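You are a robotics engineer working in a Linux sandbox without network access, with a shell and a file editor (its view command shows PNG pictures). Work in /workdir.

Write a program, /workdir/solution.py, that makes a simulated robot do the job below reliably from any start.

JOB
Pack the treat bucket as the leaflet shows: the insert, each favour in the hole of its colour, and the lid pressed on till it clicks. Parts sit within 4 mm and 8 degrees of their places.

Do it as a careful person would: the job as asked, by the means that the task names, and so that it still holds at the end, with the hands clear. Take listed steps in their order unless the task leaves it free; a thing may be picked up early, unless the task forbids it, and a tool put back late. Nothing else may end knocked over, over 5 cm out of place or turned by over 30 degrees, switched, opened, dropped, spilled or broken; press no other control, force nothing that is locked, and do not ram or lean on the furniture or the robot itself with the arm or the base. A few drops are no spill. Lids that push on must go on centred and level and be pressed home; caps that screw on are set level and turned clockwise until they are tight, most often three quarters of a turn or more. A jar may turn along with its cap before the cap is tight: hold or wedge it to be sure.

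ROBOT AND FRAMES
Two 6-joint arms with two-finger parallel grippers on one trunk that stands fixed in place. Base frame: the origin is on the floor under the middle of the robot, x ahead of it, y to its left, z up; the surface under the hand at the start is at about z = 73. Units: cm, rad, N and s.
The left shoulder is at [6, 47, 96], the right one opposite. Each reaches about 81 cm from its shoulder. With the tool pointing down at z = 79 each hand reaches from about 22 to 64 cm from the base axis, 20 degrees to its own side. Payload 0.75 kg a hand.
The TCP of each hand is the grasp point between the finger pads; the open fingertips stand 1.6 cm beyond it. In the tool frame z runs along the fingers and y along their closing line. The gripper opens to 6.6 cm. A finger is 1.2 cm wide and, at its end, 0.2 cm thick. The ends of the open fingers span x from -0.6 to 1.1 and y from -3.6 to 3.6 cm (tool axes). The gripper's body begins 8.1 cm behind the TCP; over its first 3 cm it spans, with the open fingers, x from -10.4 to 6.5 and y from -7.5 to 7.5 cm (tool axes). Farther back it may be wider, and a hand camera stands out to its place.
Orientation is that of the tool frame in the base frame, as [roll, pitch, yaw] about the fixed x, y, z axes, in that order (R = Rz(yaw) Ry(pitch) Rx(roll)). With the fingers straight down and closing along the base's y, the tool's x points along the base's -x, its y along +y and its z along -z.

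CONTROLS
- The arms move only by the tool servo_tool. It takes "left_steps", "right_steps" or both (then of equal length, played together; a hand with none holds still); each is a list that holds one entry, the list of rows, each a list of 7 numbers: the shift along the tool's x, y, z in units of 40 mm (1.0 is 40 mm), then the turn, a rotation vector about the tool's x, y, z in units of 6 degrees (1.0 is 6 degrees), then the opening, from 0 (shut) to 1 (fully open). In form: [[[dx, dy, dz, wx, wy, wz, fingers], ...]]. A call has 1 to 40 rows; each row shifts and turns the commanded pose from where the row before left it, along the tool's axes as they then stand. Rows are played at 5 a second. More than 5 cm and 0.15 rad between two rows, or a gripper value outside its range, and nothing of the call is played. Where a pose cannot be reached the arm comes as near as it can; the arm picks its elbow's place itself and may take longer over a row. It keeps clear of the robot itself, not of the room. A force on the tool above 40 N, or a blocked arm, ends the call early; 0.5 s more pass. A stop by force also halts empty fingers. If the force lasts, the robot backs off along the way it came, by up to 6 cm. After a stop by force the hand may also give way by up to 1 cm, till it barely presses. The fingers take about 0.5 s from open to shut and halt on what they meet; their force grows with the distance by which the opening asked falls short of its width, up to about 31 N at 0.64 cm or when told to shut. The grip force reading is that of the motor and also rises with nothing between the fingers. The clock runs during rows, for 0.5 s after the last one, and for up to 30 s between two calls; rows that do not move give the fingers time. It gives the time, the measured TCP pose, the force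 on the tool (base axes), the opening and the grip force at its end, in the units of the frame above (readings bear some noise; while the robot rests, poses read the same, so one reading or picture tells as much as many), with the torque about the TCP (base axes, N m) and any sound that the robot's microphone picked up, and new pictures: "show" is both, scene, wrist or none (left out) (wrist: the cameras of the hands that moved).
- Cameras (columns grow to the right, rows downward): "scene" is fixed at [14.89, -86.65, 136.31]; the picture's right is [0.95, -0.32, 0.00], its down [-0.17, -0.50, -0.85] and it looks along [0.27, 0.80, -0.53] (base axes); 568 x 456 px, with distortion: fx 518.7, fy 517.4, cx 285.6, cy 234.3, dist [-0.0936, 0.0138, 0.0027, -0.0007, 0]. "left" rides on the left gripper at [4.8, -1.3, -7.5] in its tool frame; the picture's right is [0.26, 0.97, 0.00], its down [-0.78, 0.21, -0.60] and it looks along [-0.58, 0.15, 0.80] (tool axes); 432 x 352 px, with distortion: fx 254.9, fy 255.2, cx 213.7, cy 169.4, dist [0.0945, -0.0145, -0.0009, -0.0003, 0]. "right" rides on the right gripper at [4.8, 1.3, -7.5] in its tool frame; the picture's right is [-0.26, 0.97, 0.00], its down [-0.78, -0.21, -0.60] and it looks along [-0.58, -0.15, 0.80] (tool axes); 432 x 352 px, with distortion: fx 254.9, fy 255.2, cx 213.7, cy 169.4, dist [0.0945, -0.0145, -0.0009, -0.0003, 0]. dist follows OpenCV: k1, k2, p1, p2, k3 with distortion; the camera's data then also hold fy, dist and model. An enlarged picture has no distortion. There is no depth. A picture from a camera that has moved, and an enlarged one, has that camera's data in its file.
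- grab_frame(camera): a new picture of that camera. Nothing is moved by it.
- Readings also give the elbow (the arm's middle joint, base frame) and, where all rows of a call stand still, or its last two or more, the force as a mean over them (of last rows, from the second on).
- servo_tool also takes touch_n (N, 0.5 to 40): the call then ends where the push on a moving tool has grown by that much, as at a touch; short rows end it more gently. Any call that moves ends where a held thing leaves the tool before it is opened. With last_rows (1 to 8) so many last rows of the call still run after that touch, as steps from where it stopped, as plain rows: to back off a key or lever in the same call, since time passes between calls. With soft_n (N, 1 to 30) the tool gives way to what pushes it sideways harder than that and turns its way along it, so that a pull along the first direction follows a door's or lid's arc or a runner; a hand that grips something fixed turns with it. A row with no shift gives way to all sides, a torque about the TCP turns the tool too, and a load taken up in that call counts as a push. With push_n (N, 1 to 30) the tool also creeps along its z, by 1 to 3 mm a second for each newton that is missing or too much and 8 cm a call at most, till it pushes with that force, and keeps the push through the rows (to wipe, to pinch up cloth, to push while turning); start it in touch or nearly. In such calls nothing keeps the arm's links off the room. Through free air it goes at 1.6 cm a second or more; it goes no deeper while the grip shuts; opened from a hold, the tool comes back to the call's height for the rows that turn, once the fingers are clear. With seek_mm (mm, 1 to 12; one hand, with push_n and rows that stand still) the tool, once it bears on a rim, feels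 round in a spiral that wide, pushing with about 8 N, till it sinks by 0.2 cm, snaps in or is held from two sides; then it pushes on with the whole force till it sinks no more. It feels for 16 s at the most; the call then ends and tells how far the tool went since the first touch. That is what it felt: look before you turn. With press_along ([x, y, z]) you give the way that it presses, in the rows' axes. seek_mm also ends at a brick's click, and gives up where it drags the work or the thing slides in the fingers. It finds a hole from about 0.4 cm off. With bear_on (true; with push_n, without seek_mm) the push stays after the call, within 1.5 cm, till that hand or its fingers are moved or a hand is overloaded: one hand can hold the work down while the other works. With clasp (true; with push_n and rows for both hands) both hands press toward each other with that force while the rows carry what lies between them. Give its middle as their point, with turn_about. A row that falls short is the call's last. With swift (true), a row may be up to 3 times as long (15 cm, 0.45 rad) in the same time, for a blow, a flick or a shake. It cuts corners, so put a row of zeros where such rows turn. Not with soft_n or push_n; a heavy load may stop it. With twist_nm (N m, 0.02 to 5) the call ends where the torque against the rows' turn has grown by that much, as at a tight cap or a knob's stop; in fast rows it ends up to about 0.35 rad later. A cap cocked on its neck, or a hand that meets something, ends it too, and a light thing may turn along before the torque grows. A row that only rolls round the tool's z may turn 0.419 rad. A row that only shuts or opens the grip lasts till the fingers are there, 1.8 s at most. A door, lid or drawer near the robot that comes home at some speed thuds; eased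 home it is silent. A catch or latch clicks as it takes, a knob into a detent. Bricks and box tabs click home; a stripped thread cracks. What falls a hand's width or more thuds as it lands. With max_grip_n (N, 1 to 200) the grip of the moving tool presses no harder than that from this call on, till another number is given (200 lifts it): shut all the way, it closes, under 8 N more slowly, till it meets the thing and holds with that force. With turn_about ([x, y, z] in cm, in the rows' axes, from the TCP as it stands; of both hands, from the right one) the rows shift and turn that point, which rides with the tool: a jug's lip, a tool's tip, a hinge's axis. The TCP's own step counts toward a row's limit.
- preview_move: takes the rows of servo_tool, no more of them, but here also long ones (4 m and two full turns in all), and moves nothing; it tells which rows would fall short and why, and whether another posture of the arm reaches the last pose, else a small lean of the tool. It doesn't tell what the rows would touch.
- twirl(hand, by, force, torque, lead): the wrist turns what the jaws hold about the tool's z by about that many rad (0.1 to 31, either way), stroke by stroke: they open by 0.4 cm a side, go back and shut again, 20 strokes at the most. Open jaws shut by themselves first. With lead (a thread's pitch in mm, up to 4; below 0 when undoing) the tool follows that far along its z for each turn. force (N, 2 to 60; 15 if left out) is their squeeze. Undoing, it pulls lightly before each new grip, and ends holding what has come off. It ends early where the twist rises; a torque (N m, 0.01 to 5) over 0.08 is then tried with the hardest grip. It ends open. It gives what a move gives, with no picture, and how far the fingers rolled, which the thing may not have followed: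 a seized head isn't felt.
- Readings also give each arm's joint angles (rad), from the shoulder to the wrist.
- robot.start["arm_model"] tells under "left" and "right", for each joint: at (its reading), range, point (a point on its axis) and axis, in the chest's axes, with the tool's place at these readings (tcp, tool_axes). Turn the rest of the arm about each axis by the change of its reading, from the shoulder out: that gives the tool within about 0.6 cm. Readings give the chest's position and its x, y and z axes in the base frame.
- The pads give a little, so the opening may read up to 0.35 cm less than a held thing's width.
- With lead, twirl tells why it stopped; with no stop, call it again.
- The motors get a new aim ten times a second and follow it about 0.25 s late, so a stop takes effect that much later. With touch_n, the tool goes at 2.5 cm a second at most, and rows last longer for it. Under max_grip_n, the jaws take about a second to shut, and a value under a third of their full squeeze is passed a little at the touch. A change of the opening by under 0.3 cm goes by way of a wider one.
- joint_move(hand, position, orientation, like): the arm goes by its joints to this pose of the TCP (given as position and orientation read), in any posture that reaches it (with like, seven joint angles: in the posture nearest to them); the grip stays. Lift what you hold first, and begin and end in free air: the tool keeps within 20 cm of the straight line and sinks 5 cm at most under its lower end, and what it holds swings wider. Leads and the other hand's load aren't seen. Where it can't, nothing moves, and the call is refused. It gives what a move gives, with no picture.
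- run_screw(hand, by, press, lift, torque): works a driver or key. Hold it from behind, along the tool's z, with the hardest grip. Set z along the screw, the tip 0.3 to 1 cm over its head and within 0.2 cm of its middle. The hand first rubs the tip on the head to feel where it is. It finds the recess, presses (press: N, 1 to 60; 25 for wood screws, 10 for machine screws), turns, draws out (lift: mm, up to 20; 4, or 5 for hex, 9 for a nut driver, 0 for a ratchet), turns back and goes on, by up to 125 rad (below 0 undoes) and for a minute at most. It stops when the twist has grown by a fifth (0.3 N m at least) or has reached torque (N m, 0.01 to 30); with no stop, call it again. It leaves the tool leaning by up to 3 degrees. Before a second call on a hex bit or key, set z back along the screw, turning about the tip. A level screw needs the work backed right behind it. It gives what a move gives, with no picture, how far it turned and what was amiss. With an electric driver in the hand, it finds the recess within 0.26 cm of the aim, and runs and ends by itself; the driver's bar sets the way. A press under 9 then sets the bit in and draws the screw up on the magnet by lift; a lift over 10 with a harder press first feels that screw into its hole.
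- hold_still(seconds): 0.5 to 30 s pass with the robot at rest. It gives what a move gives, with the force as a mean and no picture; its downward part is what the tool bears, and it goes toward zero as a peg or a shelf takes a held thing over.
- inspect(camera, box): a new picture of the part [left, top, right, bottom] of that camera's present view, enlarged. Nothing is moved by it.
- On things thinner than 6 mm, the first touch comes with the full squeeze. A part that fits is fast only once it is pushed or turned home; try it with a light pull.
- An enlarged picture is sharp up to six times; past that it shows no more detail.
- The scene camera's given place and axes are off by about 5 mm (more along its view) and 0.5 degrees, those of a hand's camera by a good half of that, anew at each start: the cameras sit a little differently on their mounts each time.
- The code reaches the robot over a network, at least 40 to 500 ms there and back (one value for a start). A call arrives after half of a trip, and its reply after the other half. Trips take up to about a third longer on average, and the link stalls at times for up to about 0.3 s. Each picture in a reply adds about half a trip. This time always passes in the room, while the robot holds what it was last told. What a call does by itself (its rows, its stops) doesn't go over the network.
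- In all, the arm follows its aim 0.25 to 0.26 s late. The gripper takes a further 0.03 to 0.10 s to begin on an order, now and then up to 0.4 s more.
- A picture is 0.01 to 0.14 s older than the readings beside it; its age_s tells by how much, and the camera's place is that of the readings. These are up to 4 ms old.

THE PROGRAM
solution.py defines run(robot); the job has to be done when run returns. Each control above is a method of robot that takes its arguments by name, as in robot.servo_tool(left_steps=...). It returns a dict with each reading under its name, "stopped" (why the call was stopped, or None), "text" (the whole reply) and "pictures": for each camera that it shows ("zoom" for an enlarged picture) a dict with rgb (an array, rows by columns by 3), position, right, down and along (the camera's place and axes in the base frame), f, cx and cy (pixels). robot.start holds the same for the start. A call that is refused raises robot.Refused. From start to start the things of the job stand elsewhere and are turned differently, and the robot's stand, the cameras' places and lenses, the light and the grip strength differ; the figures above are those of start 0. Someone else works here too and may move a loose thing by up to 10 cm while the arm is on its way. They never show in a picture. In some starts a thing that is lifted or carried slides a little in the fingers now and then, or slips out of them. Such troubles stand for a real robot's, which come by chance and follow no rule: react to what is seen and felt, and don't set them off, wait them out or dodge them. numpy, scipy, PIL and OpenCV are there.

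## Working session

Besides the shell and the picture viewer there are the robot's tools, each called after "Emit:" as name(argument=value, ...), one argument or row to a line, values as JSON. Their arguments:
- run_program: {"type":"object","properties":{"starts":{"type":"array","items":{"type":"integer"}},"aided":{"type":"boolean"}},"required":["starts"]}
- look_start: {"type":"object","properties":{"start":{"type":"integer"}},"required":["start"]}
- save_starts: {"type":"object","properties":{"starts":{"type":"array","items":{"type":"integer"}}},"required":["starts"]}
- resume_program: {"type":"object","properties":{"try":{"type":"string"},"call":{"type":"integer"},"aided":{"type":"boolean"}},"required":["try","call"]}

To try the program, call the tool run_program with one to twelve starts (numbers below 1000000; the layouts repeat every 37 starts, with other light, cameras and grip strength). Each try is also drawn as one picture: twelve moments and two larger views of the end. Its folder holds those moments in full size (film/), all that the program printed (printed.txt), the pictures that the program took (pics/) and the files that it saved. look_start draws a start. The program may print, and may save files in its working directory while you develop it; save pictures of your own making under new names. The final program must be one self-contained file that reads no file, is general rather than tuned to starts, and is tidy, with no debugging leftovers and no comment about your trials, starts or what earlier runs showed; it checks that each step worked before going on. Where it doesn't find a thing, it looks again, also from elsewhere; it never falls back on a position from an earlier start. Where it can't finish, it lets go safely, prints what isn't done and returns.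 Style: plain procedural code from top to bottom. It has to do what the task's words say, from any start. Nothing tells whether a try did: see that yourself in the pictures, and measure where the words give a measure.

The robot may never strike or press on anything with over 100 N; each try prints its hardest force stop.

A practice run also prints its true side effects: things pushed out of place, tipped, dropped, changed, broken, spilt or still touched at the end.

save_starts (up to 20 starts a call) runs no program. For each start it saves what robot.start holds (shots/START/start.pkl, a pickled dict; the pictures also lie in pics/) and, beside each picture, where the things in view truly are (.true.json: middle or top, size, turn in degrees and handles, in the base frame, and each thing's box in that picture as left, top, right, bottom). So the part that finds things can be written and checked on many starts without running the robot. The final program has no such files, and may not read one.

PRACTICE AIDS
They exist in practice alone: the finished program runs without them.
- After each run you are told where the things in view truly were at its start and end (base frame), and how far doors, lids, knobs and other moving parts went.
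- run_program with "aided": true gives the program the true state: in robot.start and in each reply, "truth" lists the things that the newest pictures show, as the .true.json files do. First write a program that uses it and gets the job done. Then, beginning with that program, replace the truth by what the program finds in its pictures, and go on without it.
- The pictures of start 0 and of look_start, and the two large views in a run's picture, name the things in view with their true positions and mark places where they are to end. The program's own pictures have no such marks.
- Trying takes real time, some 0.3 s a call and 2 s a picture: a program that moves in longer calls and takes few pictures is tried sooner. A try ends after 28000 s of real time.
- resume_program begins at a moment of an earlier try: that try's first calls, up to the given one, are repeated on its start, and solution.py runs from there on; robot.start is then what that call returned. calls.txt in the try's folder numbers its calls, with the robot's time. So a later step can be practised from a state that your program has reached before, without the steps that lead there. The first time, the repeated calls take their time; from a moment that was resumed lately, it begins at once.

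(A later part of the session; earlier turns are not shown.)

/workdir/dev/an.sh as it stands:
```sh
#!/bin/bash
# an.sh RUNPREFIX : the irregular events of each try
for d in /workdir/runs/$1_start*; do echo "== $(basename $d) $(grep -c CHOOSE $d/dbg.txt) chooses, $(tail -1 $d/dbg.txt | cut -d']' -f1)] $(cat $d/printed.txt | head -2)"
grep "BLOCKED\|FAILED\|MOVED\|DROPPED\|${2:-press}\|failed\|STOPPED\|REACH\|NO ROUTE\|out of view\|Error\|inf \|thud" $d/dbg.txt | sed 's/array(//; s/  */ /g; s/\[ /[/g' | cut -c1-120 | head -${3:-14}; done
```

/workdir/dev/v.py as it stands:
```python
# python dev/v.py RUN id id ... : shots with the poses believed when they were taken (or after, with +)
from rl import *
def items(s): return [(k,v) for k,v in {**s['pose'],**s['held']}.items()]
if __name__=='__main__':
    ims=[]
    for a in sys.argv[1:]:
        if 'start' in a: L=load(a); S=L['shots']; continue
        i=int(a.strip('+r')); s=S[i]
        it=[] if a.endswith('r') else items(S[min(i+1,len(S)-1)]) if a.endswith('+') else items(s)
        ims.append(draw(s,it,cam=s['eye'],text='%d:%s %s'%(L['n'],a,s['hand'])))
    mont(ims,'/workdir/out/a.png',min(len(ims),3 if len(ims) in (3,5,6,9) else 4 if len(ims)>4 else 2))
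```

Emit:
run_program(
  starts=[200,201,202,203,204,205,206,207,208,209,210,211],
  aided=false,
)

```text
start 200: the program ran to its end; ended at 941 s after 703 calls; force stops 0; side effects: none; picture: runs/022_start200/film.png
truly, at the start (base frame, cm): treat bucket middle [36.3, -16.9, 81.1], turned -166.0 degrees; card insert middle [34.5, 7.0, 79.9], turned -65.0 degrees; bubble tube middle [49.5, 0.8, 79.8], turned -90.0 degrees; sweet tube middle [55.0, 35.9, 74.4], turned -2.0 degrees; crayon box middle [35.0, 21.4, 79.1], turned 66.0 degrees; jelly bean box middle [49.5, 6.6, 79.5], turned -90.0 degrees; glow stick middle [49.5, 18.2, 80.0], turned -90.0 degrees; bucket lid middle [39.3, -40.7, 75.8], turned 8.0 degrees; favour holder middle [49.5, 12.6, 74.5], turned -90.0 degrees; bucket kit board middle [47.0, -14.5, 73.4], turned -90.0 degrees; leaflet middle [65.4, -14.5, 87.2], turned -90.0 degrees
truly, at the end (base frame, cm): treat bucket middle [36.4, -16.8, 81.1], turned -166.0 degrees; card insert middle [36.4, -16.7, 80.8], turned -75.0 degrees; bubble tube middle [33.6, -20.2, 80.7], turned -99.0 degrees; sweet tube middle [38.9, -20.6, 80.4], turned -107.0 degrees; crayon box middle [40.9, -15.5, 80.2], turned 105.0 degrees; jelly bean box middle [36.7, -12.2, 80.4], turned -93.0 degrees; glow stick middle [32.2, -15.0, 80.9], turned 147.0 degrees; bucket lid middle [36.4, -16.8, 89.4], turned 38.0 degrees; ball of twine middle [36.3, -63.8, 76.6], turned -106.0 degrees; winding peg middle [46.5, 57.8, 76.1], turned -90.0 degrees; winding peg middle [46.5, 62.2, 76.1], turned -90.0 degrees; winding peg middle [51.0, 57.8, 76.1], turned -90.0 degrees; winding peg middle [51.0, 62.2, 76.1], turned -90.0 degrees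; spool spindle middle [55.5, 57.8, 79.0], turned -90.0 degrees; crank handle middle [55.5, 62.2, 77.3], turned -90.0 degrees

start 201: the program ran to its end; ended at 914 s after 598 calls; force stops 0; side effects: none; picture: runs/022_start201/film.png
truly, at the start (base frame, cm): treat bucket middle [37.3, -17.6, 81.1], turned -83.0 degrees; card insert middle [36.5, 4.3, 79.9], turned 4.0 degrees; bubble tube middle [49.5, 0.8, 79.8], turned -90.0 degrees; sweet tube middle [36.6, 22.7, 79.3], turned -127.0 degrees; crayon box middle [57.5, 24.5, 79.1], turned 145.0 degrees; jelly bean box middle [49.5, 6.6, 79.5], turned -90.0 degrees; glow stick middle [49.5, 18.2, 80.0], turned -90.0 degrees; bucket lid middle [36.6, -40.0, 75.8], turned 170.0 degrees; bucket kit board middle [47.0, -14.5, 73.4], turned -90.0 degrees; favour holder middle [49.5, 12.6, 74.5], turned -90.0 degrees; leaflet middle [65.4, -14.5, 87.2], turned -90.0 degrees
truly, at the end (base frame, cm): treat bucket middle [37.3, -17.3, 81.1], turned -84.0 degrees; card insert middle [37.3, -17.2, 80.8], turned -16.0 degrees; bubble tube middle [39.0, -21.4, 80.7], turned -40.0 degrees; sweet tube middle [42.0, -16.9, 80.4], turned -20.0 degrees; crayon box middle [38.6, -12.6, 80.2], turned -16.0 degrees; jelly bean box middle [33.5, -14.7, 80.4], turned 146.0 degrees; glow stick middle [33.7, -20.1, 80.9], turned -141.0 degrees; bucket lid middle [37.3, -17.3, 89.4], turned -161.0 degrees; winding peg middle [46.5, 57.8, 76.1], turned -90.0 degrees; winding peg middle [46.5, 62.2, 76.1], turned -90.0 degrees; winding peg middle [51.0, 57.8, 76.1], turned -90.0 degrees; cauldron shade middle [47.5, -62.5, 74.6], turned -90.0 degrees; winding peg middle [51.0, 62.2, 76.1],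 turned -90.0 degrees; spool spindle middle [55.5, 57.8, 79.0], turned -90.0 degrees; crank handle middle [55.5, 62.2, 77.3], turned -90.0 degrees

start 202: the program ran to its end; ended at 938 s after 730 calls; force stops 0; side effects: none; picture: runs/022_start202/film.png
truly, at the start (base frame, cm): treat bucket middle [37.9, -4.4, 81.1], turned 159.0 degrees; card insert middle [36.4, 19.6, 79.9], turned -7.0 degrees; bubble tube middle [53.5, 12.1, 79.8], turned -90.0 degrees; sweet tube middle [48.4, 34.6, 79.3], turned 79.0 degrees; crayon box middle [42.1, 37.4, 79.1], turned -12.0 degrees; jelly bean box middle [53.6, 17.9, 79.5], turned -90.0 degrees; glow stick middle [53.6, 29.5, 80.0], turned -90.0 degrees; bucket lid middle [36.3, -26.9, 75.8], turned -90.0 degrees; bucket kit board middle [51.0, -3.2, 73.4], turned -90.0 degrees; favour holder middle [53.6, 24.0, 74.5], turned -90.0 degrees; leaflet middle [69.4, -3.2, 87.2], turned -90.0 degrees
truly, at the end (base frame, cm): treat bucket middle [38.2, -4.3, 81.1], turned 159.0 degrees; card insert middle [38.3, -4.3, 80.8], turned 121.0 degrees; bubble tube middle [40.0, -0.1, 80.7], turned -158.0 degrees; sweet tube middle [34.8, -1.4, 80.4], turned 56.0 degrees; crayon box middle [34.4, -6.6, 80.2], turned 121.0 degrees; jelly bean box middle [39.3, -8.9, 80.4], turned 13.0 degrees; glow stick middle [42.9, -4.8, 80.9], turned 142.0 degrees; bucket lid middle [38.2, -4.3, 89.4], turned -58.0 degrees; cauldron shade middle [52.5, -52.5, 74.6], turned -90.0 degrees

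start 203: the program ran to its end; ended at 950 s after 612 calls; force stops 0; side effects: none; picture: runs/022_start203/film.png
truly, at the start (base frame, cm): treat bucket middle [39.5, -13.8, 81.1], turned -90.0 degrees; card insert middle [35.2, 7.7, 79.9], turned -65.0 degrees; bubble tube middle [50.1, 1.4, 79.8], turned -90.0 degrees; sweet tube middle [59.8, 10.3, 79.3], turned -95.0 degrees; crayon box middle [56.6, 21.4, 79.1], turned -135.0 degrees; jelly bean box middle [50.1, 7.2, 79.5], turned -90.0 degrees; glow stick middle [50.2, 18.8, 80.0], turned -90.0 degrees; bucket lid middle [36.1, -40.3, 75.8], turned -5.0 degrees; bucket kit board middle [47.5, -13.9, 73.4], turned -90.0 degrees; favour holder middle [50.2, 13.2, 74.5], turned -90.0 degrees; leaflet middle [65.9, -14.1, 87.2], turned -90.0 degrees
truly, at the end (base frame, cm): treat bucket middle [39.6, -13.9, 81.1], turned -89.0 degrees; card insert middle [39.6, -13.8, 80.8], turned 76.0 degrees; bubble tube middle [43.8, -12.2, 80.7], turned 51.0 degrees; sweet tube middle [39.3, -9.2, 80.4], turned 87.0 degrees; crayon box middle [35.1, -12.7, 80.2], turned 76.0 degrees; jelly bean box middle [37.0, -17.7, 80.4], turned -122.0 degrees; glow stick middle [42.5, -17.4, 80.9], turned -51.0 degrees; bucket lid middle [39.6, -13.9, 89.4], turned 25.0 degrees; ball of twine middle [36.5, -65.0, 76.6], turned -105.0 degrees; winding peg middle [51.0, 57.8, 76.1], turned -90.0 degrees; cauldron shade middle [47.5, -62.5, 74.6], turned -90.0 degrees; winding peg middle [51.0, 62.2, 76.1], turned -90.0 degrees; spool spindle middle [55.5, 57.8, 79.0], turned -90.0 degrees; crank handle middle [55.5, 62.2, 77.3], turned -90.0 degrees

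start 204: the program ran to its end; ended at 848 s after 637 calls; force stops 0; side effects: none; picture: runs/022_start204/film.png
truly, at the start (base frame, cm): treat bucket middle [48.3, -11.9, 81.1], turned -91.0 degrees; card insert middle [42.8, 13.3, 79.9], turned -123.0 degrees; bubble tube middle [59.1, 3.2, 79.8], turned -91.0 degrees; sweet tube middle [65.2, 19.1, 79.3], turned 173.0 degrees; crayon box middle [48.5, 28.5, 79.1], turned 70.0 degrees; jelly bean box middle [59.2, 9.0, 79.5], turned -91.0 degrees; glow stick middle [59.5, 20.6, 80.0], turned -91.0 degrees; bucket lid middle [47.3, -44.8, 75.8], turned -179.0 degrees; bucket kit board middle [56.3, -12.1, 73.4], turned -91.0 degrees; winding peg middle [51.5, 62.2, 76.1], turned -90.0 degrees; winding peg middle [51.5, 57.8, 76.1], turned -90.0 degrees; winding peg middle [56.0, 62.2, 76.1], turned -90.0 degrees; favour holder middle [59.4, 15.0, 74.5], turned -91.0 degrees; leaflet middle [74.7, -12.5, 87.2], turned -91.0 degrees; winding peg middle [56.0, 57.8, 76.1], turned -90.0 degrees; crank handle middle [60.5, 62.2, 77.3], turned -90.0 degrees
truly, at the end (base frame, cm): treat bucket middle [48.7, -11.6, 81.1], turned -91.0 degrees; card insert middle [48.7, -11.6, 80.8], turned 90.0 degrees; bubble tube middle [52.4, -8.9, 80.7], turned 56.0 degrees; sweet tube middle [47.3, -7.2, 80.4], turned -19.0 degrees; crayon box middle [44.2, -11.5, 80.2], turned -90.0 degrees; jelly bean box middle [47.3, -16.0, 80.4], turned -108.0 degrees; glow stick middle [52.5, -14.3, 80.9], turned -22.0 degrees; bucket lid middle [48.7, -11.6, 89.4], turned 76.0 degrees; winding peg middle [51.5, 57.8, 76.1], turned -90.0 degrees; ball of twine middle [43.4, -66.9, 76.6], turned -94.0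 degrees; winding peg middle [51.5, 62.2, 76.1], turned -90.0 degrees; winding peg middle [56.0, 57.8, 76.1], turned -90.0 degrees; cauldron shade middle [52.5, -62.5, 74.6], turned -90.0 degrees; winding peg middle [56.0, 62.2, 76.1], turned -90.0 degrees

start 205: the program ran to its end; ended at 874 s after 686 calls; force stops 0; side effects: none; picture: runs/022_start205/film.png
truly, at the start (base frame, cm): treat bucket middle [41.9, -12.2, 81.1], turned -89.0 degrees; card insert middle [32.8, 14.1, 79.9], turned -94.0 degrees; bubble tube middle [52.1, 3.3, 79.8], turned -89.0 degrees; sweet tube middle [43.7, 2.6, 79.3], turned -73.0 degrees; crayon box middle [45.3, 28.3, 79.1], turned 37.0 degrees; jelly bean box middle [51.9, 9.1, 79.5], turned -89.0 degrees; glow stick middle [51.7, 20.7, 80.0], turned -89.0 degrees; bucket lid middle [35.7, -42.0, 75.8], turned 179.0 degrees; favour holder middle [51.8, 15.2, 74.5], turned -89.0 degrees; bucket kit board middle [49.9, -12.0, 73.4], turned -89.0 degrees
truly, at the end (base frame, cm): treat bucket middle [42.1, -11.9, 81.1], turned -88.0 degrees; card insert middle [42.2, -11.8, 80.8], turned 166.0 degrees; bubble tube middle [40.5, -7.5, 80.7], turned 143.0 degrees; sweet tube middle [37.6, -12.0, 80.4], turned 22.0 degrees; crayon box middle [41.0, -16.3, 80.2], turned -14.0 degrees; jelly bean box middle [46.2, -14.3, 80.4], turned -32.0 degrees; glow stick middle [45.8, -8.8, 80.9], turned -124.0 degrees; bucket lid middle [42.1, -11.9, 89.4], turned -151.0 degrees; ball of twine middle [29.4, -63.7, 76.6], turned -67.0 degrees; winding peg middle [46.5, 57.8, 76.1], turned -90.0 degrees; winding peg middle [46.5, 62.2, 76.1], turned -90.0 degrees; winding peg middle [51.0, 57.8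, 76.1], turned -90.0 degrees; cauldron shade middle [47.5, -62.5, 74.6], turned -90.0 degrees; winding peg middle [51.0, 62.2, 76.1], turned -90.0 degrees; spool spindle middle [55.5, 57.8, 79.0], turned -90.0 degrees; crank handle middle [55.5, 62.2, 77.3], turned -90.0 degrees

start 206: the program ran to its end; ended at 822 s after 565 calls; force stops 0; side effects: none; picture: runs/022_start206/film.png
truly, at the start (base frame, cm): treat bucket middle [41.1, -24.5, 81.1], turned 3.0 degrees; card insert middle [27.5, 11.9, 79.9], turned 67.0 degrees; bubble tube middle [44.6, -7.0, 79.8], turned -88.0 degrees; sweet tube middle [52.5, 7.8, 79.3], turned -165.0 degrees; crayon box middle [52.4, 14.2, 79.1], turned -69.0 degrees; jelly bean box middle [44.4, -1.2, 79.5], turned -88.0 degrees; glow stick middle [44.1, 10.4, 80.0], turned -88.0 degrees; bucket lid middle [29.9, -47.2, 75.8], turned -74.0 degrees; bucket kit board middle [42.6, -22.4, 73.4], turned -88.0 degrees; favour holder middle [44.3, 4.9, 74.5], turned -88.0 degrees; leaflet middle [60.9, -21.8, 87.2], turned -88.0 degrees; winding peg middle [41.5, 47.8, 76.1], turned -90.0 degrees
truly, at the end (base frame, cm): treat bucket middle [41.2, -24.5, 81.1], turned 3.0 degrees; card insert middle [41.3, -24.4, 80.8], turned 30.0 degrees; bubble tube middle [45.4, -26.3, 80.7], turned 23.0 degrees; sweet tube middle [44.4, -21.0, 80.4], turned 138.0 degrees; crayon box middle [39.0, -20.5, 80.2], turned -150.0 degrees; jelly bean box middle [36.7, -25.5, 80.4], turned 12.0 degrees; glow stick middle [40.8, -28.9, 80.9], turned -78.0 degrees; bucket lid middle [41.2, -24.5, 89.4], turned -44.0 degrees; winding peg middle [41.5, 47.8, 76.1], turned -90.0 degrees; winding peg middle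 [41.5, 52.2, 76.1], turned -90.0 degrees; winding peg middle [46.0, 47.8, 76.1], turned -90.0 degrees; winding peg middle [46.0, 52.2, 76.1], turned -90.0 degrees; spool spindle middle [50.5, 47.8, 79.0], turned -90.0 degrees; crank handle middle [50.5, 52.2, 77.3], turned -90.0 degrees; bucket kit board middle [42.6, -22.4, 73.4], turned -88.0 degrees

start 207: the program ran to its end; ended at 876 s after 595 calls; force stops 0; side effects: none; picture: runs/022_start207/film.png
truly, at the start (base frame, cm): treat bucket middle [41.0, -12.2, 81.1], turned -89.0 degrees; card insert middle [34.6, 7.4, 79.9], turned 160.0 degrees; bubble tube middle [51.3, 3.2, 79.8], turned -89.0 degrees; sweet tube middle [46.0, 24.0, 79.3], turned 91.0 degrees; crayon box middle [45.9, 29.3, 79.1], turned 76.0 degrees; jelly bean box middle [51.2, 9.0, 79.5], turned -89.0 degrees; glow stick middle [51.1, 20.6, 80.0], turned -89.0 degrees; bucket lid middle [38.0, -43.4, 75.8], turned 89.0 degrees; bucket kit board middle [49.0, -12.2, 73.4], turned -89.0 degrees; leaflet middle [67.3, -12.0, 87.2], turned -89.0 degrees; favour holder middle [51.2, 15.0, 74.5], turned -89.0 degrees
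truly, at the end (base frame, cm): treat bucket middle [41.0, -12.2, 81.1], turned -89.0 degrees; card insert middle [41.0, -12.1, 80.8], turned 135.0 degrees; bubble tube middle [41.8, -7.5, 80.7], turned 95.0 degrees; sweet tube middle [37.0, -10.0, 80.4], turned -26.0 degrees; crayon box middle [37.7, -15.4, 80.2], turned 135.0 degrees; jelly bean box middle [43.2, -16.3, 80.4], turned -153.0 degrees; glow stick middle [45.6, -11.5, 80.9], turned 11.0 degrees; bucket lid middle [41.0, -12.2, 89.4], turned 120.0 degrees; winding peg middle [46.5, 57.8, 76.1], turned -90.0 degrees; ball of twine middle [36.1, -66.7, 76.6], turned -52.0 degrees; winding peg middle [46.5, 62.2, 76.1], turned -90.0 degrees; winding peg middle [51.0, 57.8, 76.1], turned -90.0 degrees; winding peg middle [51.0, 62.2, 76.1], turned -90.0 degrees; spool spindle middle [55.5, 57.8, 79.0], turned -90.0 degrees; crank handle middle [55.5, 62.2, 77.3], turned -90.0 degrees; pumpkin shade middle [46.5, -69.8, 74.9], turned -70.0 degrees

start 208: the program ran to its end; ended at 1131 s after 752 calls; force stops 0; side effects: none; picture: runs/022_start208/film.png
truly, at the start (base frame, cm): treat bucket middle [48.6, -10.0, 81.1], turned -69.0 degrees; card insert middle [39.9, 12.4, 79.9], turned -99.0 degrees; bubble tube middle [56.4, 6.3, 79.8], turned -90.0 degrees; sweet tube middle [50.9, 33.5, 79.3], turned -56.0 degrees; crayon box middle [42.0, 28.8, 79.1], turned -62.0 degrees; jelly bean box middle [56.4, 12.1, 79.5], turned -90.0 degrees; glow stick middle [56.5, 23.7, 80.0], turned -90.0 degrees; bucket lid middle [41.3, -38.7, 75.8], turned -170.0 degrees; favour holder middle [56.5, 18.2, 74.5], turned -90.0 degrees; bucket kit board middle [53.8, -9.0, 73.4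], turned -90.0 degrees
truly, at the end (base frame, cm): treat bucket middle [48.5, -10.1, 81.1], turned -69.0 degrees; card insert middle [48.5, -10.0, 80.8], turned 105.0 degrees; bubble tube middle [51.3, -6.4, 80.7], turned 83.0 degrees; sweet tube middle [46.1, -6.1, 80.4], turned 111.0 degrees; crayon box middle [44.0, -11.3, 80.2], turned -75.0 degrees; jelly bean box middle [48.3, -14.6, 80.4], turned -93.0 degrees; glow stick middle [52.9, -11.7, 80.9], turned 9.0 degrees; bucket lid middle [48.5, -10.1, 89.4], turned -140.0 degrees; cauldron shade middle [52.5, -57.5, 74.6], turned -90.0 degrees; winding peg middle [51.5, 62.8, 76.1], turned -90.0 degrees

start 209: the program ran to its end; ended at 1095 s after 644 calls; force stops 0; side effects: none; picture: runs/022_start209/film.png
truly, at the start (base frame, cm): treat bucket middle [41.8, -12.6, 81.1], turned -90.0 degrees; card insert middle [35.0, 15.0, 79.9], turned 76.0 degrees; bubble tube middle [52.3, 2.6, 79.8], turned -90.0 degrees; sweet tube middle [47.5, 22.1, 79.3], turned -56.0 degrees; crayon box middle [58.3, 23.3, 79.1], turned -170.0 degrees; jelly bean box middle [52.4, 8.4, 79.5], turned -90.0 degrees; glow stick middle [52.4, 20.0, 80.0], turned -90.0 degrees; bucket lid middle [44.3, -36.7, 75.8], turned -63.0 degrees; favour holder middle [52.4, 14.5, 74.5], turned -90.0 degrees; bucket kit board middle [49.8, -12.7, 73.4], turned -90.0 degrees
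truly, at the end (base frame, cm): treat bucket middle [42.0, -12.5, 81.1], turned -90.0 degrees; card insert middle [42.0, -12.5, 80.8], turned 45.0 degrees; bubble tube middle [46.4, -13.3, 80.7], turned 5.0 degrees; sweet tube middle [44.2, -8.4, 80.4], turned 96.0 degrees; crayon box middle [38.7, -9.4, 80.2], turned 45.0 degrees; jelly bean box middle [37.8, -14.7, 80.4], turned -153.0 degrees; glow stick middle [42.7, -17.1, 80.9], turned -81.0 degrees; bucket lid middle [42.0, -12.5, 89.4], turned -33.0 degrees; winding peg middle [46.5, 57.8, 76.1], turned -90.0 degrees; winding peg middle [46.5, 62.2, 76.1], turned -90.0 degrees; winding peg middle [51.0, 57.8, 76.1], turned -90.0 degrees; cauldron shade middle [47.5, -62.5, 74.6], turned -90.0 degrees; winding peg middle [51.0, 62.2, 76.1], turned -90.0 degrees; spool spindle middle [55.5, 57.8, 79.0], turned -90.0 degrees; crank handle middle [55.5, 62.2, 77.3], turned -90.0 degrees

start 210: the program ran to its end; ended at 943 s after 594 calls; force stops 0; side effects: none; picture: runs/022_start210/film.png
truly, at the start (base frame, cm): treat bucket middle [46.0, -24.1, 81.1], turned -126.0 degrees; card insert middle [39.5, 2.0, 79.9], turned -65.0 degrees; bubble tube middle [54.5, -4.2, 79.8], turned -90.0 degrees; sweet tube middle [37.2, 15.0, 79.3], turned -165.0 degrees; crayon box middle [42.5, 19.9, 79.1], turned -55.0 degrees; jelly bean box middle [54.5, 1.6, 79.5], turned -90.0 degrees; glow stick middle [54.5, 13.2, 80.0], turned -90.0 degrees; bucket lid middle [41.1, -49.1, 75.8], turned 80.0 degrees; favour holder middle [54.5, 7.6, 74.5], turned -90.0 degrees; bucket kit board middle [52.0, -19.5, 73.4], turned -90.0 degrees; leaflet middle [70.4, -19.5, 87.2], turned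 -90.0 degrees
truly, at the end (base frame, cm): treat bucket middle [46.0, -24.0, 81.1], turned -126.0 degrees; card insert middle [46.1, -24.0, 80.8], turned 105.0 degrees; bubble tube middle [48.9, -20.4, 80.7], turned 95.0 degrees; sweet tube middle [43.6, -20.1, 80.4], turned 63.0 degrees; crayon box middle [41.7, -25.2, 80.2], turned -75.0 degrees; jelly bean box middle [46.0, -28.7, 80.4], turned -93.0 degrees; glow stick middle [50.3, -25.7, 80.9], turned -20.0 degrees; bucket lid middle [46.0, -24.0, 89.4], turned 110.0 degrees; ball of twine middle [37.2, -72.4, 76.6], turned -92.0 degrees; spool spindle middle [60.5, 52.8, 79.0], turned -90.0 degrees

start 211: the program ran to its end; ended at 1139 s after 655 calls; force stops 0; side effects: none; picture: runs/022_start211/film.png
truly, at the start (base frame, cm): treat bucket middle [43.1, -10.0, 81.1], turned -5.0 degrees; card insert middle [37.4, 17.9, 79.9], turned 12.0 degrees; bubble tube middle [55.4, 9.5, 79.8], turned -91.0 degrees; sweet tube middle [63.2, 29.9, 79.3], turned 133.0 degrees; crayon box middle [64.9, 19.4, 79.1], turned 126.0 degrees; jelly bean box middle [55.4, 15.3, 79.5], turned -91.0 degrees; glow stick middle [55.6, 26.9, 80.0], turned -91.0 degrees; bucket lid middle [45.9, -33.5, 75.8], turned -41.0 degrees; bucket kit board middle [52.6, -5.8, 73.4], turned -91.0 degrees
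truly, at the end (base frame, cm): treat bucket middle [43.3, -9.8, 81.1], turned -5.0 degrees; card insert middle [43.3, -9.8, 80.8], turned 134.0 degrees; bubble tube middle [44.1, -5.2, 80.7], turned 111.0 degrees; sweet tube middle [39.3, -7.6, 80.4], turned 3.0 degrees; crayon box middle [40.0, -13.1, 80.2], turned 134.0 degrees; jelly bean box middle [45.3, -14.0, 80.4], turned -64.0 degrees; glow stick middle [47.8, -9.1, 80.9], turned -3.0 degrees; bucket lid middle [43.3, -9.8, 89.4], turned -14.0 degrees; ball of twine middle [42.7, -58.7, 76.6], turned -89.0 degrees; cauldron shade middle [52.5, -57.5, 74.6], turned -90.0 degrees
```

```bash
cd /workdir; dev/an.sh 022 press 10; ls runs/022_start200; cat runs/022_start200/printed.txt
```

```text
== 022_start200 12 chooses, [698 931s] 
[216 357s] BLOCKED 0 [0.17 -0.01 -0.1 ] 69
[583 820s] aim: out of view [161]
[585 822s] aim: out of view [162]
[600 834s] BLOCKED 0 [0.09 0.17 0.12] 165
[608 840s] aim: out of view [170]
[610 842s] aim: out of view [171]
[624 852s] BLOCKED 0 [0.02 0.08 0.09] 174
[632 857s] aim: out of view [179]
[634 860s] aim: out of view [180]
[698 931s] press {'push_n': 20} [0.19 0.1 0.02] [0.33 -0.93 -0.21] snap
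== 022_start201 12 chooses, [593 903s] 
[593 903s] press {'push_n': 20} [0.2 0.06 -0.18] [0.96 -0.58 0.14] snap
== 022_start202 10 chooses, [725 927s] 
[199 356s] BLOCKED 0 [-0.03 0.16 -0.2 ] 61
[227 379s] BLOCKED 0 [0.22 -0.01 -0.16] 70
[554 764s] BLOCKED 0 [0.23 0.18 -0.21] 147
[581 786s] BLOCKED 0 [-0.1 -0.07 -0.02] 156
[606 806s] BLOCKED 0 [0.11 -0.08 -0.08] 165
[629 824s] BLOCKED 0.12 [-0.14 -0.03 -0.1 ] 174
[629 824s] PUT FAILED 2.09
[637 836s] aim: out of view [179]
[650 847s] BLOCKED 0 [0. 0.09 0.05] 183
[658 853s] aim: out of view [188]
== 022_start203 12 chooses, [607 938s] 
[607 938s] press {'push_n': 20} [0.06 0.19 -0.11] [-0.42 -0.95 0.15] snap
== 022_start204 13 chooses, [633 838s] 
[90 192s] REACH right row 29 (row 29: joint 5 at its end (1 is at the shoulder); short by 0.4 cm and 0.035 rad)
[90 192s] PUT FAILED 1.99
[221 347s] BLOCKED 0 [-0.04 -0.1 -0.06] 70
[633 838s] press {'push_n': 20} [0.18 -0.01 0.02] [0.65 1.23 0.11] snap
== 022_start205 12 chooses, [681 864s] 
[228 368s] BLOCKED 0 [0.26 -0.1 -0.07] 70
[392 550s] BLOCKED 0 [0.09 0.28 0.02] 113
[580 770s] BLOCKED 0 [0.03 0.07 -0.09] 164
[604 787s] BLOCKED 0 [0.13 0.04 -0.03] 173
[681 864s] press {'push_n': 20} [0.26 -0.03 -0.02] [0.37 -0.91 -0.04] snap
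== 022_start206 10 chooses, [560 813s] 
[198 366s] BLOCKED 0 [0.12 0.04 -0.05] 61
[560 813s] press {'push_n': 20} [0.15 0.14 -0.11] [0.14 -1.02 0.06] snap
== 022_start207 12 chooses, [591 866s] 
== 022_start208 14 chooses, [747 1119s] 
[402 643s] aim: out of view [108]
[426 667s] BLOCKED 0 [0.5 0.66 -0.14] 112
[434 674s] PUT FAILED 2.08
[434 674s] PUT FAILED 2.08
[439 692s] PUT FAILED 2.07
[439 692s] PUT FAILED 2.07
[443 702s] PUT FAILED 2.07
[443 702s] PUT FAILED 2.07
[747 1119s] press {'push_n': 20} [0.23 0.3 -0.11] [0.32 -1.87 -0.2 ] snap
== 022_start209 13 chooses, [639 1084s] 
[566 984s] BLOCKED 0 [-0.03 -0.1 0. ] 154
[639 1084s] press {'push_n': 20} [0.15 0.17 0.09] [-0.12 -0.89 0.06] snap
== 022_start210 12 chooses, [589 932s] 
[589 932s] press {'push_n': 20} [0.15 -0.11 -0.1 ] [0.05 -0.74 0.11] snap
== 022_start211 13 chooses, [650 1127s] 
[650 1127s] press {'push_n': 20} [0.1 0.06 0.06] [-0.2 -1.17 0.14] snap
calls.txt
dbg.txt
film
film.png
log.pkl
pics
printed.txt
solution.py
```

View /workdir/runs/022_start200/film.png

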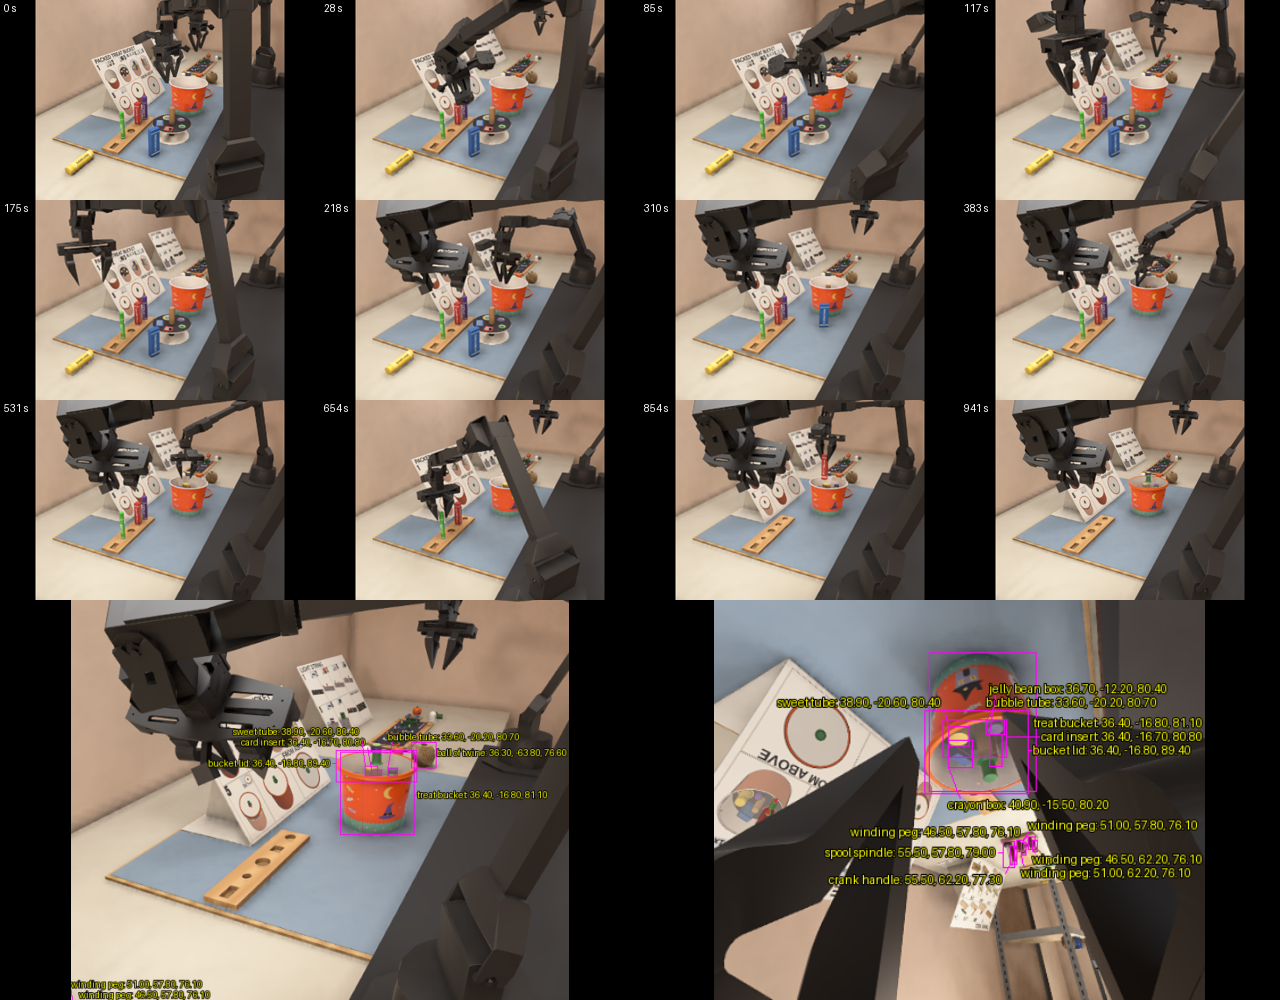

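```bash
cd /workdir; cat dev/r.sh; tail -12 runs/022_start207/dbg.txt | cut -c1-170; echo; awk -F'[][ ]' '$2>=385 && $2<=520' runs/022_start208/dbg.txt | grep -v "creep\|align" | sed 's/array(//; s/  */ /g; s/\[ /[/g' | cut -c1-170
```

```text
#!/bin/bash
# r.sh RUN from to [exclude pattern] : log lines between two calls
grep -v "calib\|${4:-locate\|creep\|align}" /workdir/runs/$1/dbg.txt | awk -F'[][ ]' -v a=$2 -v b=$3 '$2>=a && $2<=b' | sed 's/array(//; s/  */ /g; s/\[ /[/g; s/ [0-9]*s\]/]/' | cut -c1-135
[581 858s]   creep [-0.04 -0.02  1.12] [-0.14  0.31  0.11] 0.85 [2.1 1.4 4.6]
[582 858s]   creep [-0.04 -0.02  0.82] [-0.2   0.2  -0.08] 0.85 [1.  1.2 2.6]
[583 859s]   creep [0.01 0.03 0.77] [-0.15  0.02  0.  ] 0.75 [1.2 1.5 3.6]
[584 860s]   creep [-0.01  0.02  0.62] [-0.19  0.13 -0.  ] 0.85 [-0.3 -0.3  3.1]
[585 861s]   creep [-0.05  0.    0.39] [-0.2   0.13 -0.05] 0.85 [2.3 2.2 3. ]
[586 862s]   creep [-0.04 -0.    0.3 ] [-0.2   0.13 -0.01] 0.79 [0.2 1.6 4. ]
[587 863s]   creep [-0.01 -0.02  0.16] [-0.31  0.04  0.01] 0.85 [0.9 0.5 4.3]
[588 864s]   creep [-0.   -0.01  0.13] [-0.31  0.04  0.01] 0.73 [-2.1 -2.1  5.3]
[589 865s]   creep [0.01 0.   0.12] [-0.31  0.04  0.01] 0.59 [-2.8 -1.6  7. ]
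[590 866s] SOUND heard snap
[590 866s]   creep [ 0.03  0.02 -0.05] [ 0.05 -0.23  0.4 ] 0.85 [ 0.7 -0.7  9.7]
[591 866s]   creep [ 0.04  0.02 -0.05] [ 0.05 -0.23  0.4 ] 0.70 [-2.7 -2.8  8.9]

[387 620s] sight right bubble tube [103] [0.11 0.02 0.05] [0.25 -0.07 0. ] [0.92]
[392 627s] gripped bubble tube 2.07 [0.21 0.17 0.14 0. 0.01 -0. ]
[402 643s] aim: out of view [108]
[402 643s] load bubble tube [106, 107] [-0.1 0.17 -0.06] [-0.77 -0.84 0.01] 0.94
[404 647s] load bubble tube [109] [-0.07 0.02 0.03] [0. -0.41 -0. ] 0.87
[404 647s] aim insert [109] [-0.02 0.05 0.01] [0.3 0.03 0.95] 0.92 [0.08 0.05 0.07]
[410 652s] aim insert [110, 111] [0.02 0.02 -0. ] [-0.39 0.11 -0.05] 0.94 [0.03 0.02 0.03]
[426 667s] BLOCKED 0 [0.5 0.66 -0.14] 112
[434 674s] aim insert [117] [-0.03 0.07 0.01] [-0.05 0.01 0.11] 0.98 [0.08 0.08 0.12]
[434 674s] load bubble tube [115, 116] [-1.39 -2.69 0.26] [13.94 -9.37 -0.43] 0.85
[434 674s] PUT FAILED 2.08
[434 674s] PUT FAILED 2.08
[437 686s] sight left bucket [118] [-0.1 -0.11 0.04] [-1.42 0.19 0. ] [1.]
[439 692s] sight left insert [119] [0.01 -0.1 0. ] [0.21 -0.22 -0.19] [0.93]
[439 692s] PUT FAILED 2.07
[439 692s] PUT FAILED 2.07
[441 697s] sight left bucket [120] [0.01 -0.02 -0.02] [0.41 -0.17 0. ] [1.01]
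[443 702s] sight left insert [121] [-0.12 0.04 -0.03] [-0.19 -0.15 -0.18] [0.96]
[443 702s] PUT FAILED 2.07
[443 702s] PUT FAILED 2.07
[449 718s] load bubble tube [124] [0.33 -0.84 -0.97] [-4.64 1.36 0.15] 0.75
[462 732s] landed [0.26 0.35 -0.55] [0.05 -0.47 -0.03]
[466 736s] sight right bubble tube [125] [-1.21 0.28 -0. ] [-0.12 -0.13 -0. ] [0.06]
[468 740s] sight right bubble tube [126] [-0.1 -0.24 0.04] [-0.17 -0.15 -0. ] [0.14]
[470 744s] sight right bubble tube [127] [-0.46 0.1 0.19] [-0.48 -0.36 -0. ] [0.4]
[472 747s] sight right bubble tube [128] [-0.12 -1.07 0.32] [0.3 0.65 -0. ] [0.55]
[479 758s] locate bubble tube [32.48 -9.42 73.9 ] [-0.01 -0. 1. ] 0.78
[481 761s] sight right bubble tube [132] [-0.06 -0.04 0.21] [-0.19 0.63 -0. ] [1.]
[481 761s] at its place bubble tube [-19.36 -1.24 -0.99] [0.14 -0.2 -5.9 ]
[481 761s] CHOOSE bubble tube 4.86 right True ([51.53, -6.24, 74.98]), -10)
[484 768s] sight right bubble tube [133] [-0.17 0.17 0. ] [-0.12 -0.15 -0. ] [0.94]
[489 773s] sight right bubble tube [136] [0.12 -0.01 -0.04] [0.08 0.03 -0. ] [0.96]
[496 783s] gripped bubble tube 2.07 [0.06 0.22 -0.26 0.01 0. 0. ]
[505 796s] aim insert [141] [0.08 -0.03 0. ] [-0.02 0.04 0.63] 1.00 [0.08 0.08 0.1 ]
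[505 796s] load bubble tube [139, 140] [-0.05 0.12 -0.09] [-0.51 -1.13 -0. ] 0.94
[507 799s] load bubble tube [142] [-0.07 -0.04 0.29] [1.07 -0.57 0. ] 0.89
[507 799s] aim insert [142] [0.05 0.05 -0.04] [0.16 0.35 -0.33] 0.98 [0.06 0.07 0.06]
[515 807s] aim insert [143, 144] [-0.02 0.06 -0.02] [-0.18 0.25 -0.01] 0.97 [0.05 0.06 0.05]
```

```bash
cd /workdir; awk -F'[][ ]' '$2>=520 && $2<=700' runs/022_start202/dbg.txt | grep -v "creep\|align" | sed 's/array(//; s/  */ /g; s/\[ /[/g' | cut -c1-170
```

```text
[523 735s] gripped jelly bean box 2.09 [0.12 0.11 0.4 -0.01 0. -0. ]
[532 744s] aim insert [143] [0.1 -0.05 0. ] [0.29 0.32 0.43] 0.91 [0.04 0.08 0.1 ]
[532 744s] load jelly bean box [141, 142] [0.14 -0.64 -0.91] [-0.27 -4.71 0.4 ] 0.91
[534 748s] load jelly bean box [144] [-0.04 0.01 0.02] [-0.37 0.25 -0.12] 0.97
[534 748s] aim insert [144] [0. -0.04 0.01] [0.02 -0.4 0.2 ] 0.93 [0.05 0.07 0.05]
[538 750s] aim insert [145, 146] [0.05 -0.02 0.09] [0.26 0.22 -0.29] 0.92 [0.05 0.07 0.04]
[554 764s] BLOCKED 0 [0.23 0.18 -0.21] 147
[562 770s] aim insert [152] [-0.06 -0.04 -0.07] [0.22 -0.16 0.18] 0.93 [0.03 0.07 0.09]
[562 770s] load jelly bean box [150, 151] [0.01 -0.13 -0.26] [-0.08 -0.95 -0.99] 0.94
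[564 772s] load jelly bean box [153] [-0.06 -0.03 0.04] [-0.4 0.11 1.95] 0.95
[564 772s] aim insert [153] [0.04 0.01 -0.07] [-0.12 0.52 -0.28] 0.90 [0.05 0.06 0.05]
[570 777s] aim insert [154, 155] [0.02 -0.02 -0.09] [0.26 0.06 0.05] 0.93 [0.04 0.06 0.04]
[581 786s] BLOCKED 0 [-0.1 -0.07 -0.02] 156
[589 792s] aim insert [161] [-0.04 0.04 0.08] [-0.2 -0.33 0.27] 0.93 [0.03 0.05 0.08]
[589 792s] load jelly bean box [159, 160] [-0.02 -0.02 0. ] [-0.05 -0.09 -0.09] 0.95
[591 794s] load jelly bean box [162] [-0.09 -0.03 0.04] [-0.71 0.14 1.46] 0.95
[591 794s] aim insert [162] [0.03 0.01 -0.02] [-0.14 0.37 -0.39] 0.94 [0.05 0.07 0.05]
[595 797s] aim insert [163, 164] [-0.01 -0.01 0. ] [0.2 0.04 -0.01] 0.89 [0.04 0.07 0.04]
[606 806s] BLOCKED 0 [0.11 -0.08 -0.08] 165
[614 812s] aim insert [170] [-0.03 -0.01 0.02] [-0.07 -0.71 0.22] 0.96 [0.03 0.05 0.08]
[614 812s] load jelly bean box [168, 169] [-0.01 -0.07 -0. ] [-0.17 -0.45 -0.11] 0.94
[616 814s] load jelly bean box [171] [-0.08 -0.04 0.03] [-0.7 0.04 1.96] 0.95
[616 814s] aim insert [171] [0. -0.02 -0.01] [-0.14 0.44 -0.04] 0.90 [0.05 0.06 0.05]
[621 818s] aim insert [172, 173] [0.02 0.02 -0. ] [0.3 -0.01 -0.1 ] 0.94 [0.04 0.07 0.04]
[629 824s] BLOCKED 0.12 [-0.14 -0.03 -0.1 ] 174
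[629 824s] PUT FAILED 2.09
[637 836s] aim: out of view [179]
[637 836s] load jelly bean box [177, 178] [-0.04 -0.04 -0.23] [0.44 0.02 -0.59] 0.99
[639 839s] load jelly bean box [180] [-0.03 0.02 -0.03] [0.07 -0.17 -0.87] 0.94
[639 839s] aim insert [180] [0.02 0.21 -0.01] [-1.36 0.39 0.16] 0.93 [0.06 0.05 0.15]
[644 842s] aim insert [181, 182] [0.04 -0.06 -0.05] [0.23 -0.06 -0.06] 0.97 [0.03 0.02 0.08]
[650 847s] BLOCKED 0 [0. 0.09 0.05] 183
[658 853s] aim: out of view [188]
[658 853s] load jelly bean box [186, 187] [-0.01 0.02 -0.13] [-0.01 -0.19 0.06] 0.98
[660 855s] load jelly bean box [189] [0.03 0.04 0. ] [0.01 -0.09 3.05] 0.95
[660 855s] aim insert [189] [-0.03 0.04 -0.03] [-0.16 0.05 0.62] 0.88 [0.06 0.05 0.14]
[665 859s] aim insert [190, 191] [0.07 0.09 0.25] [-0.07 0.13 -1.21] 0.94 [0.03 0.03 0.09]
[691 883s] landed [-0.04 -0.07 -0.2 ] [0.12 -0.04 -0.04]
[695 887s] sight right jelly bean box [192] [0.04 0.11 -0.16] [-0.08 -0.08 1.46] [0.96]
[695 887s] at its place jelly bean box [0. -0. -0.04] [0.16 0.05 1.53]
[695 887s] CHOOSE lid 1.38 right True ([38.25, -4.4 , 87.6 ]), 0)
[698 894s] sight right lid [193] [-0.11 -0.44 -0.16] [-0.75 0.37 0. ] [0.86]
```

```bash
cd /workdir; awk -F'[][ ]' '$2>=404 && $2<=434' runs/022_start208/dbg.txt | sed 's/array(//; s/  */ /g; s/\[ /[/g' | cut -c1-150; python dev/v.py 022_start208 109 110 111 112 115 124 125
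```

```text
[404 647s] load bubble tube [109] [-0.07 0.02 0.03] [0. -0.41 -0. ] 0.87
[404 647s] aim insert [109] [-0.02 0.05 0.01] [0.3 0.03 0.95] 0.92 [0.08 0.05 0.07]
[410 652s] aim insert [110, 111] [0.02 0.02 -0. ] [-0.39 0.11 -0.05] 0.94 [0.03 0.02 0.03]
[411 654s] align [-0.28 -0.11 0.16] [0.91 -0.61 0. ]
[412 655s] align [-0.12 0.02 0.07] [0.67 -0.22 -0.11]
[413 656s] align [-0.08 0.1 0.07] [0.5 0.07 0.02]
[414 657s] align [-0.02 0.14 0.04] [0.49 0.27 -0.08]
[415 658s] align [-0.01 0.16 0.05] [0.54 0.37 0.02]
[416 659s] align [-0.04 0.07 0.07] [0.9 0.43 0.1 ]
[417 660s] creep [-0.02 0.06 0.06] [1.01 0.5 0.03] 0.86 [3.2 3.9 11.5]
[418 660s] creep [0.05 0.13 0.02] [0.83 0.65 -0.05] 0.75 [6.9 6.8 12.5]
[419 661s] creep [0.12 0.19 -0. ] [0.74 0.84 -0.08] 0.62 [10.4 10.7 15.2]
[420 662s] creep [0.19 0.27 0.01] [0.59 1.04 -0.11] 0.46 [8.8 10. 15.3]
[421 663s] creep [0.29 0.35 0. ] [0.42 1.33 -0.15] 0.32 [10.4 9.6 16.6]
[422 664s] creep [0.33 0.4 -0.01] [0.32 1.38 -0.15] 0.18 [7.5 8.3 15.9]
[423 665s] creep [0.42 0.45 -0.05] [0.23 1.69 -0.21] 0.06 [10.6 9.9 17.1]
[424 666s] creep [0.5 0.63 -0.13] [0.06 1.97 -0.14] 0.00 [10.4 10.5 17.2]
[425 667s] creep [0.5 0.66 -0.14] [0.01 2. -0.14] -0.14 [6.7 7.9 17.4]
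[426 667s] BLOCKED 0 [0.5 0.66 -0.14] 112
[434 674s] aim insert [117] [-0.03 0.07 0.01] [-0.05 0.01 0.11] 0.98 [0.08 0.08 0.12]
[434 674s] load bubble tube [115, 116] [-1.39 -2.69 0.26] [13.94 -9.37 -0.43] 0.85
[434 674s] PUT FAILED 2.08
[434 674s] PUT FAILED 2.08
```

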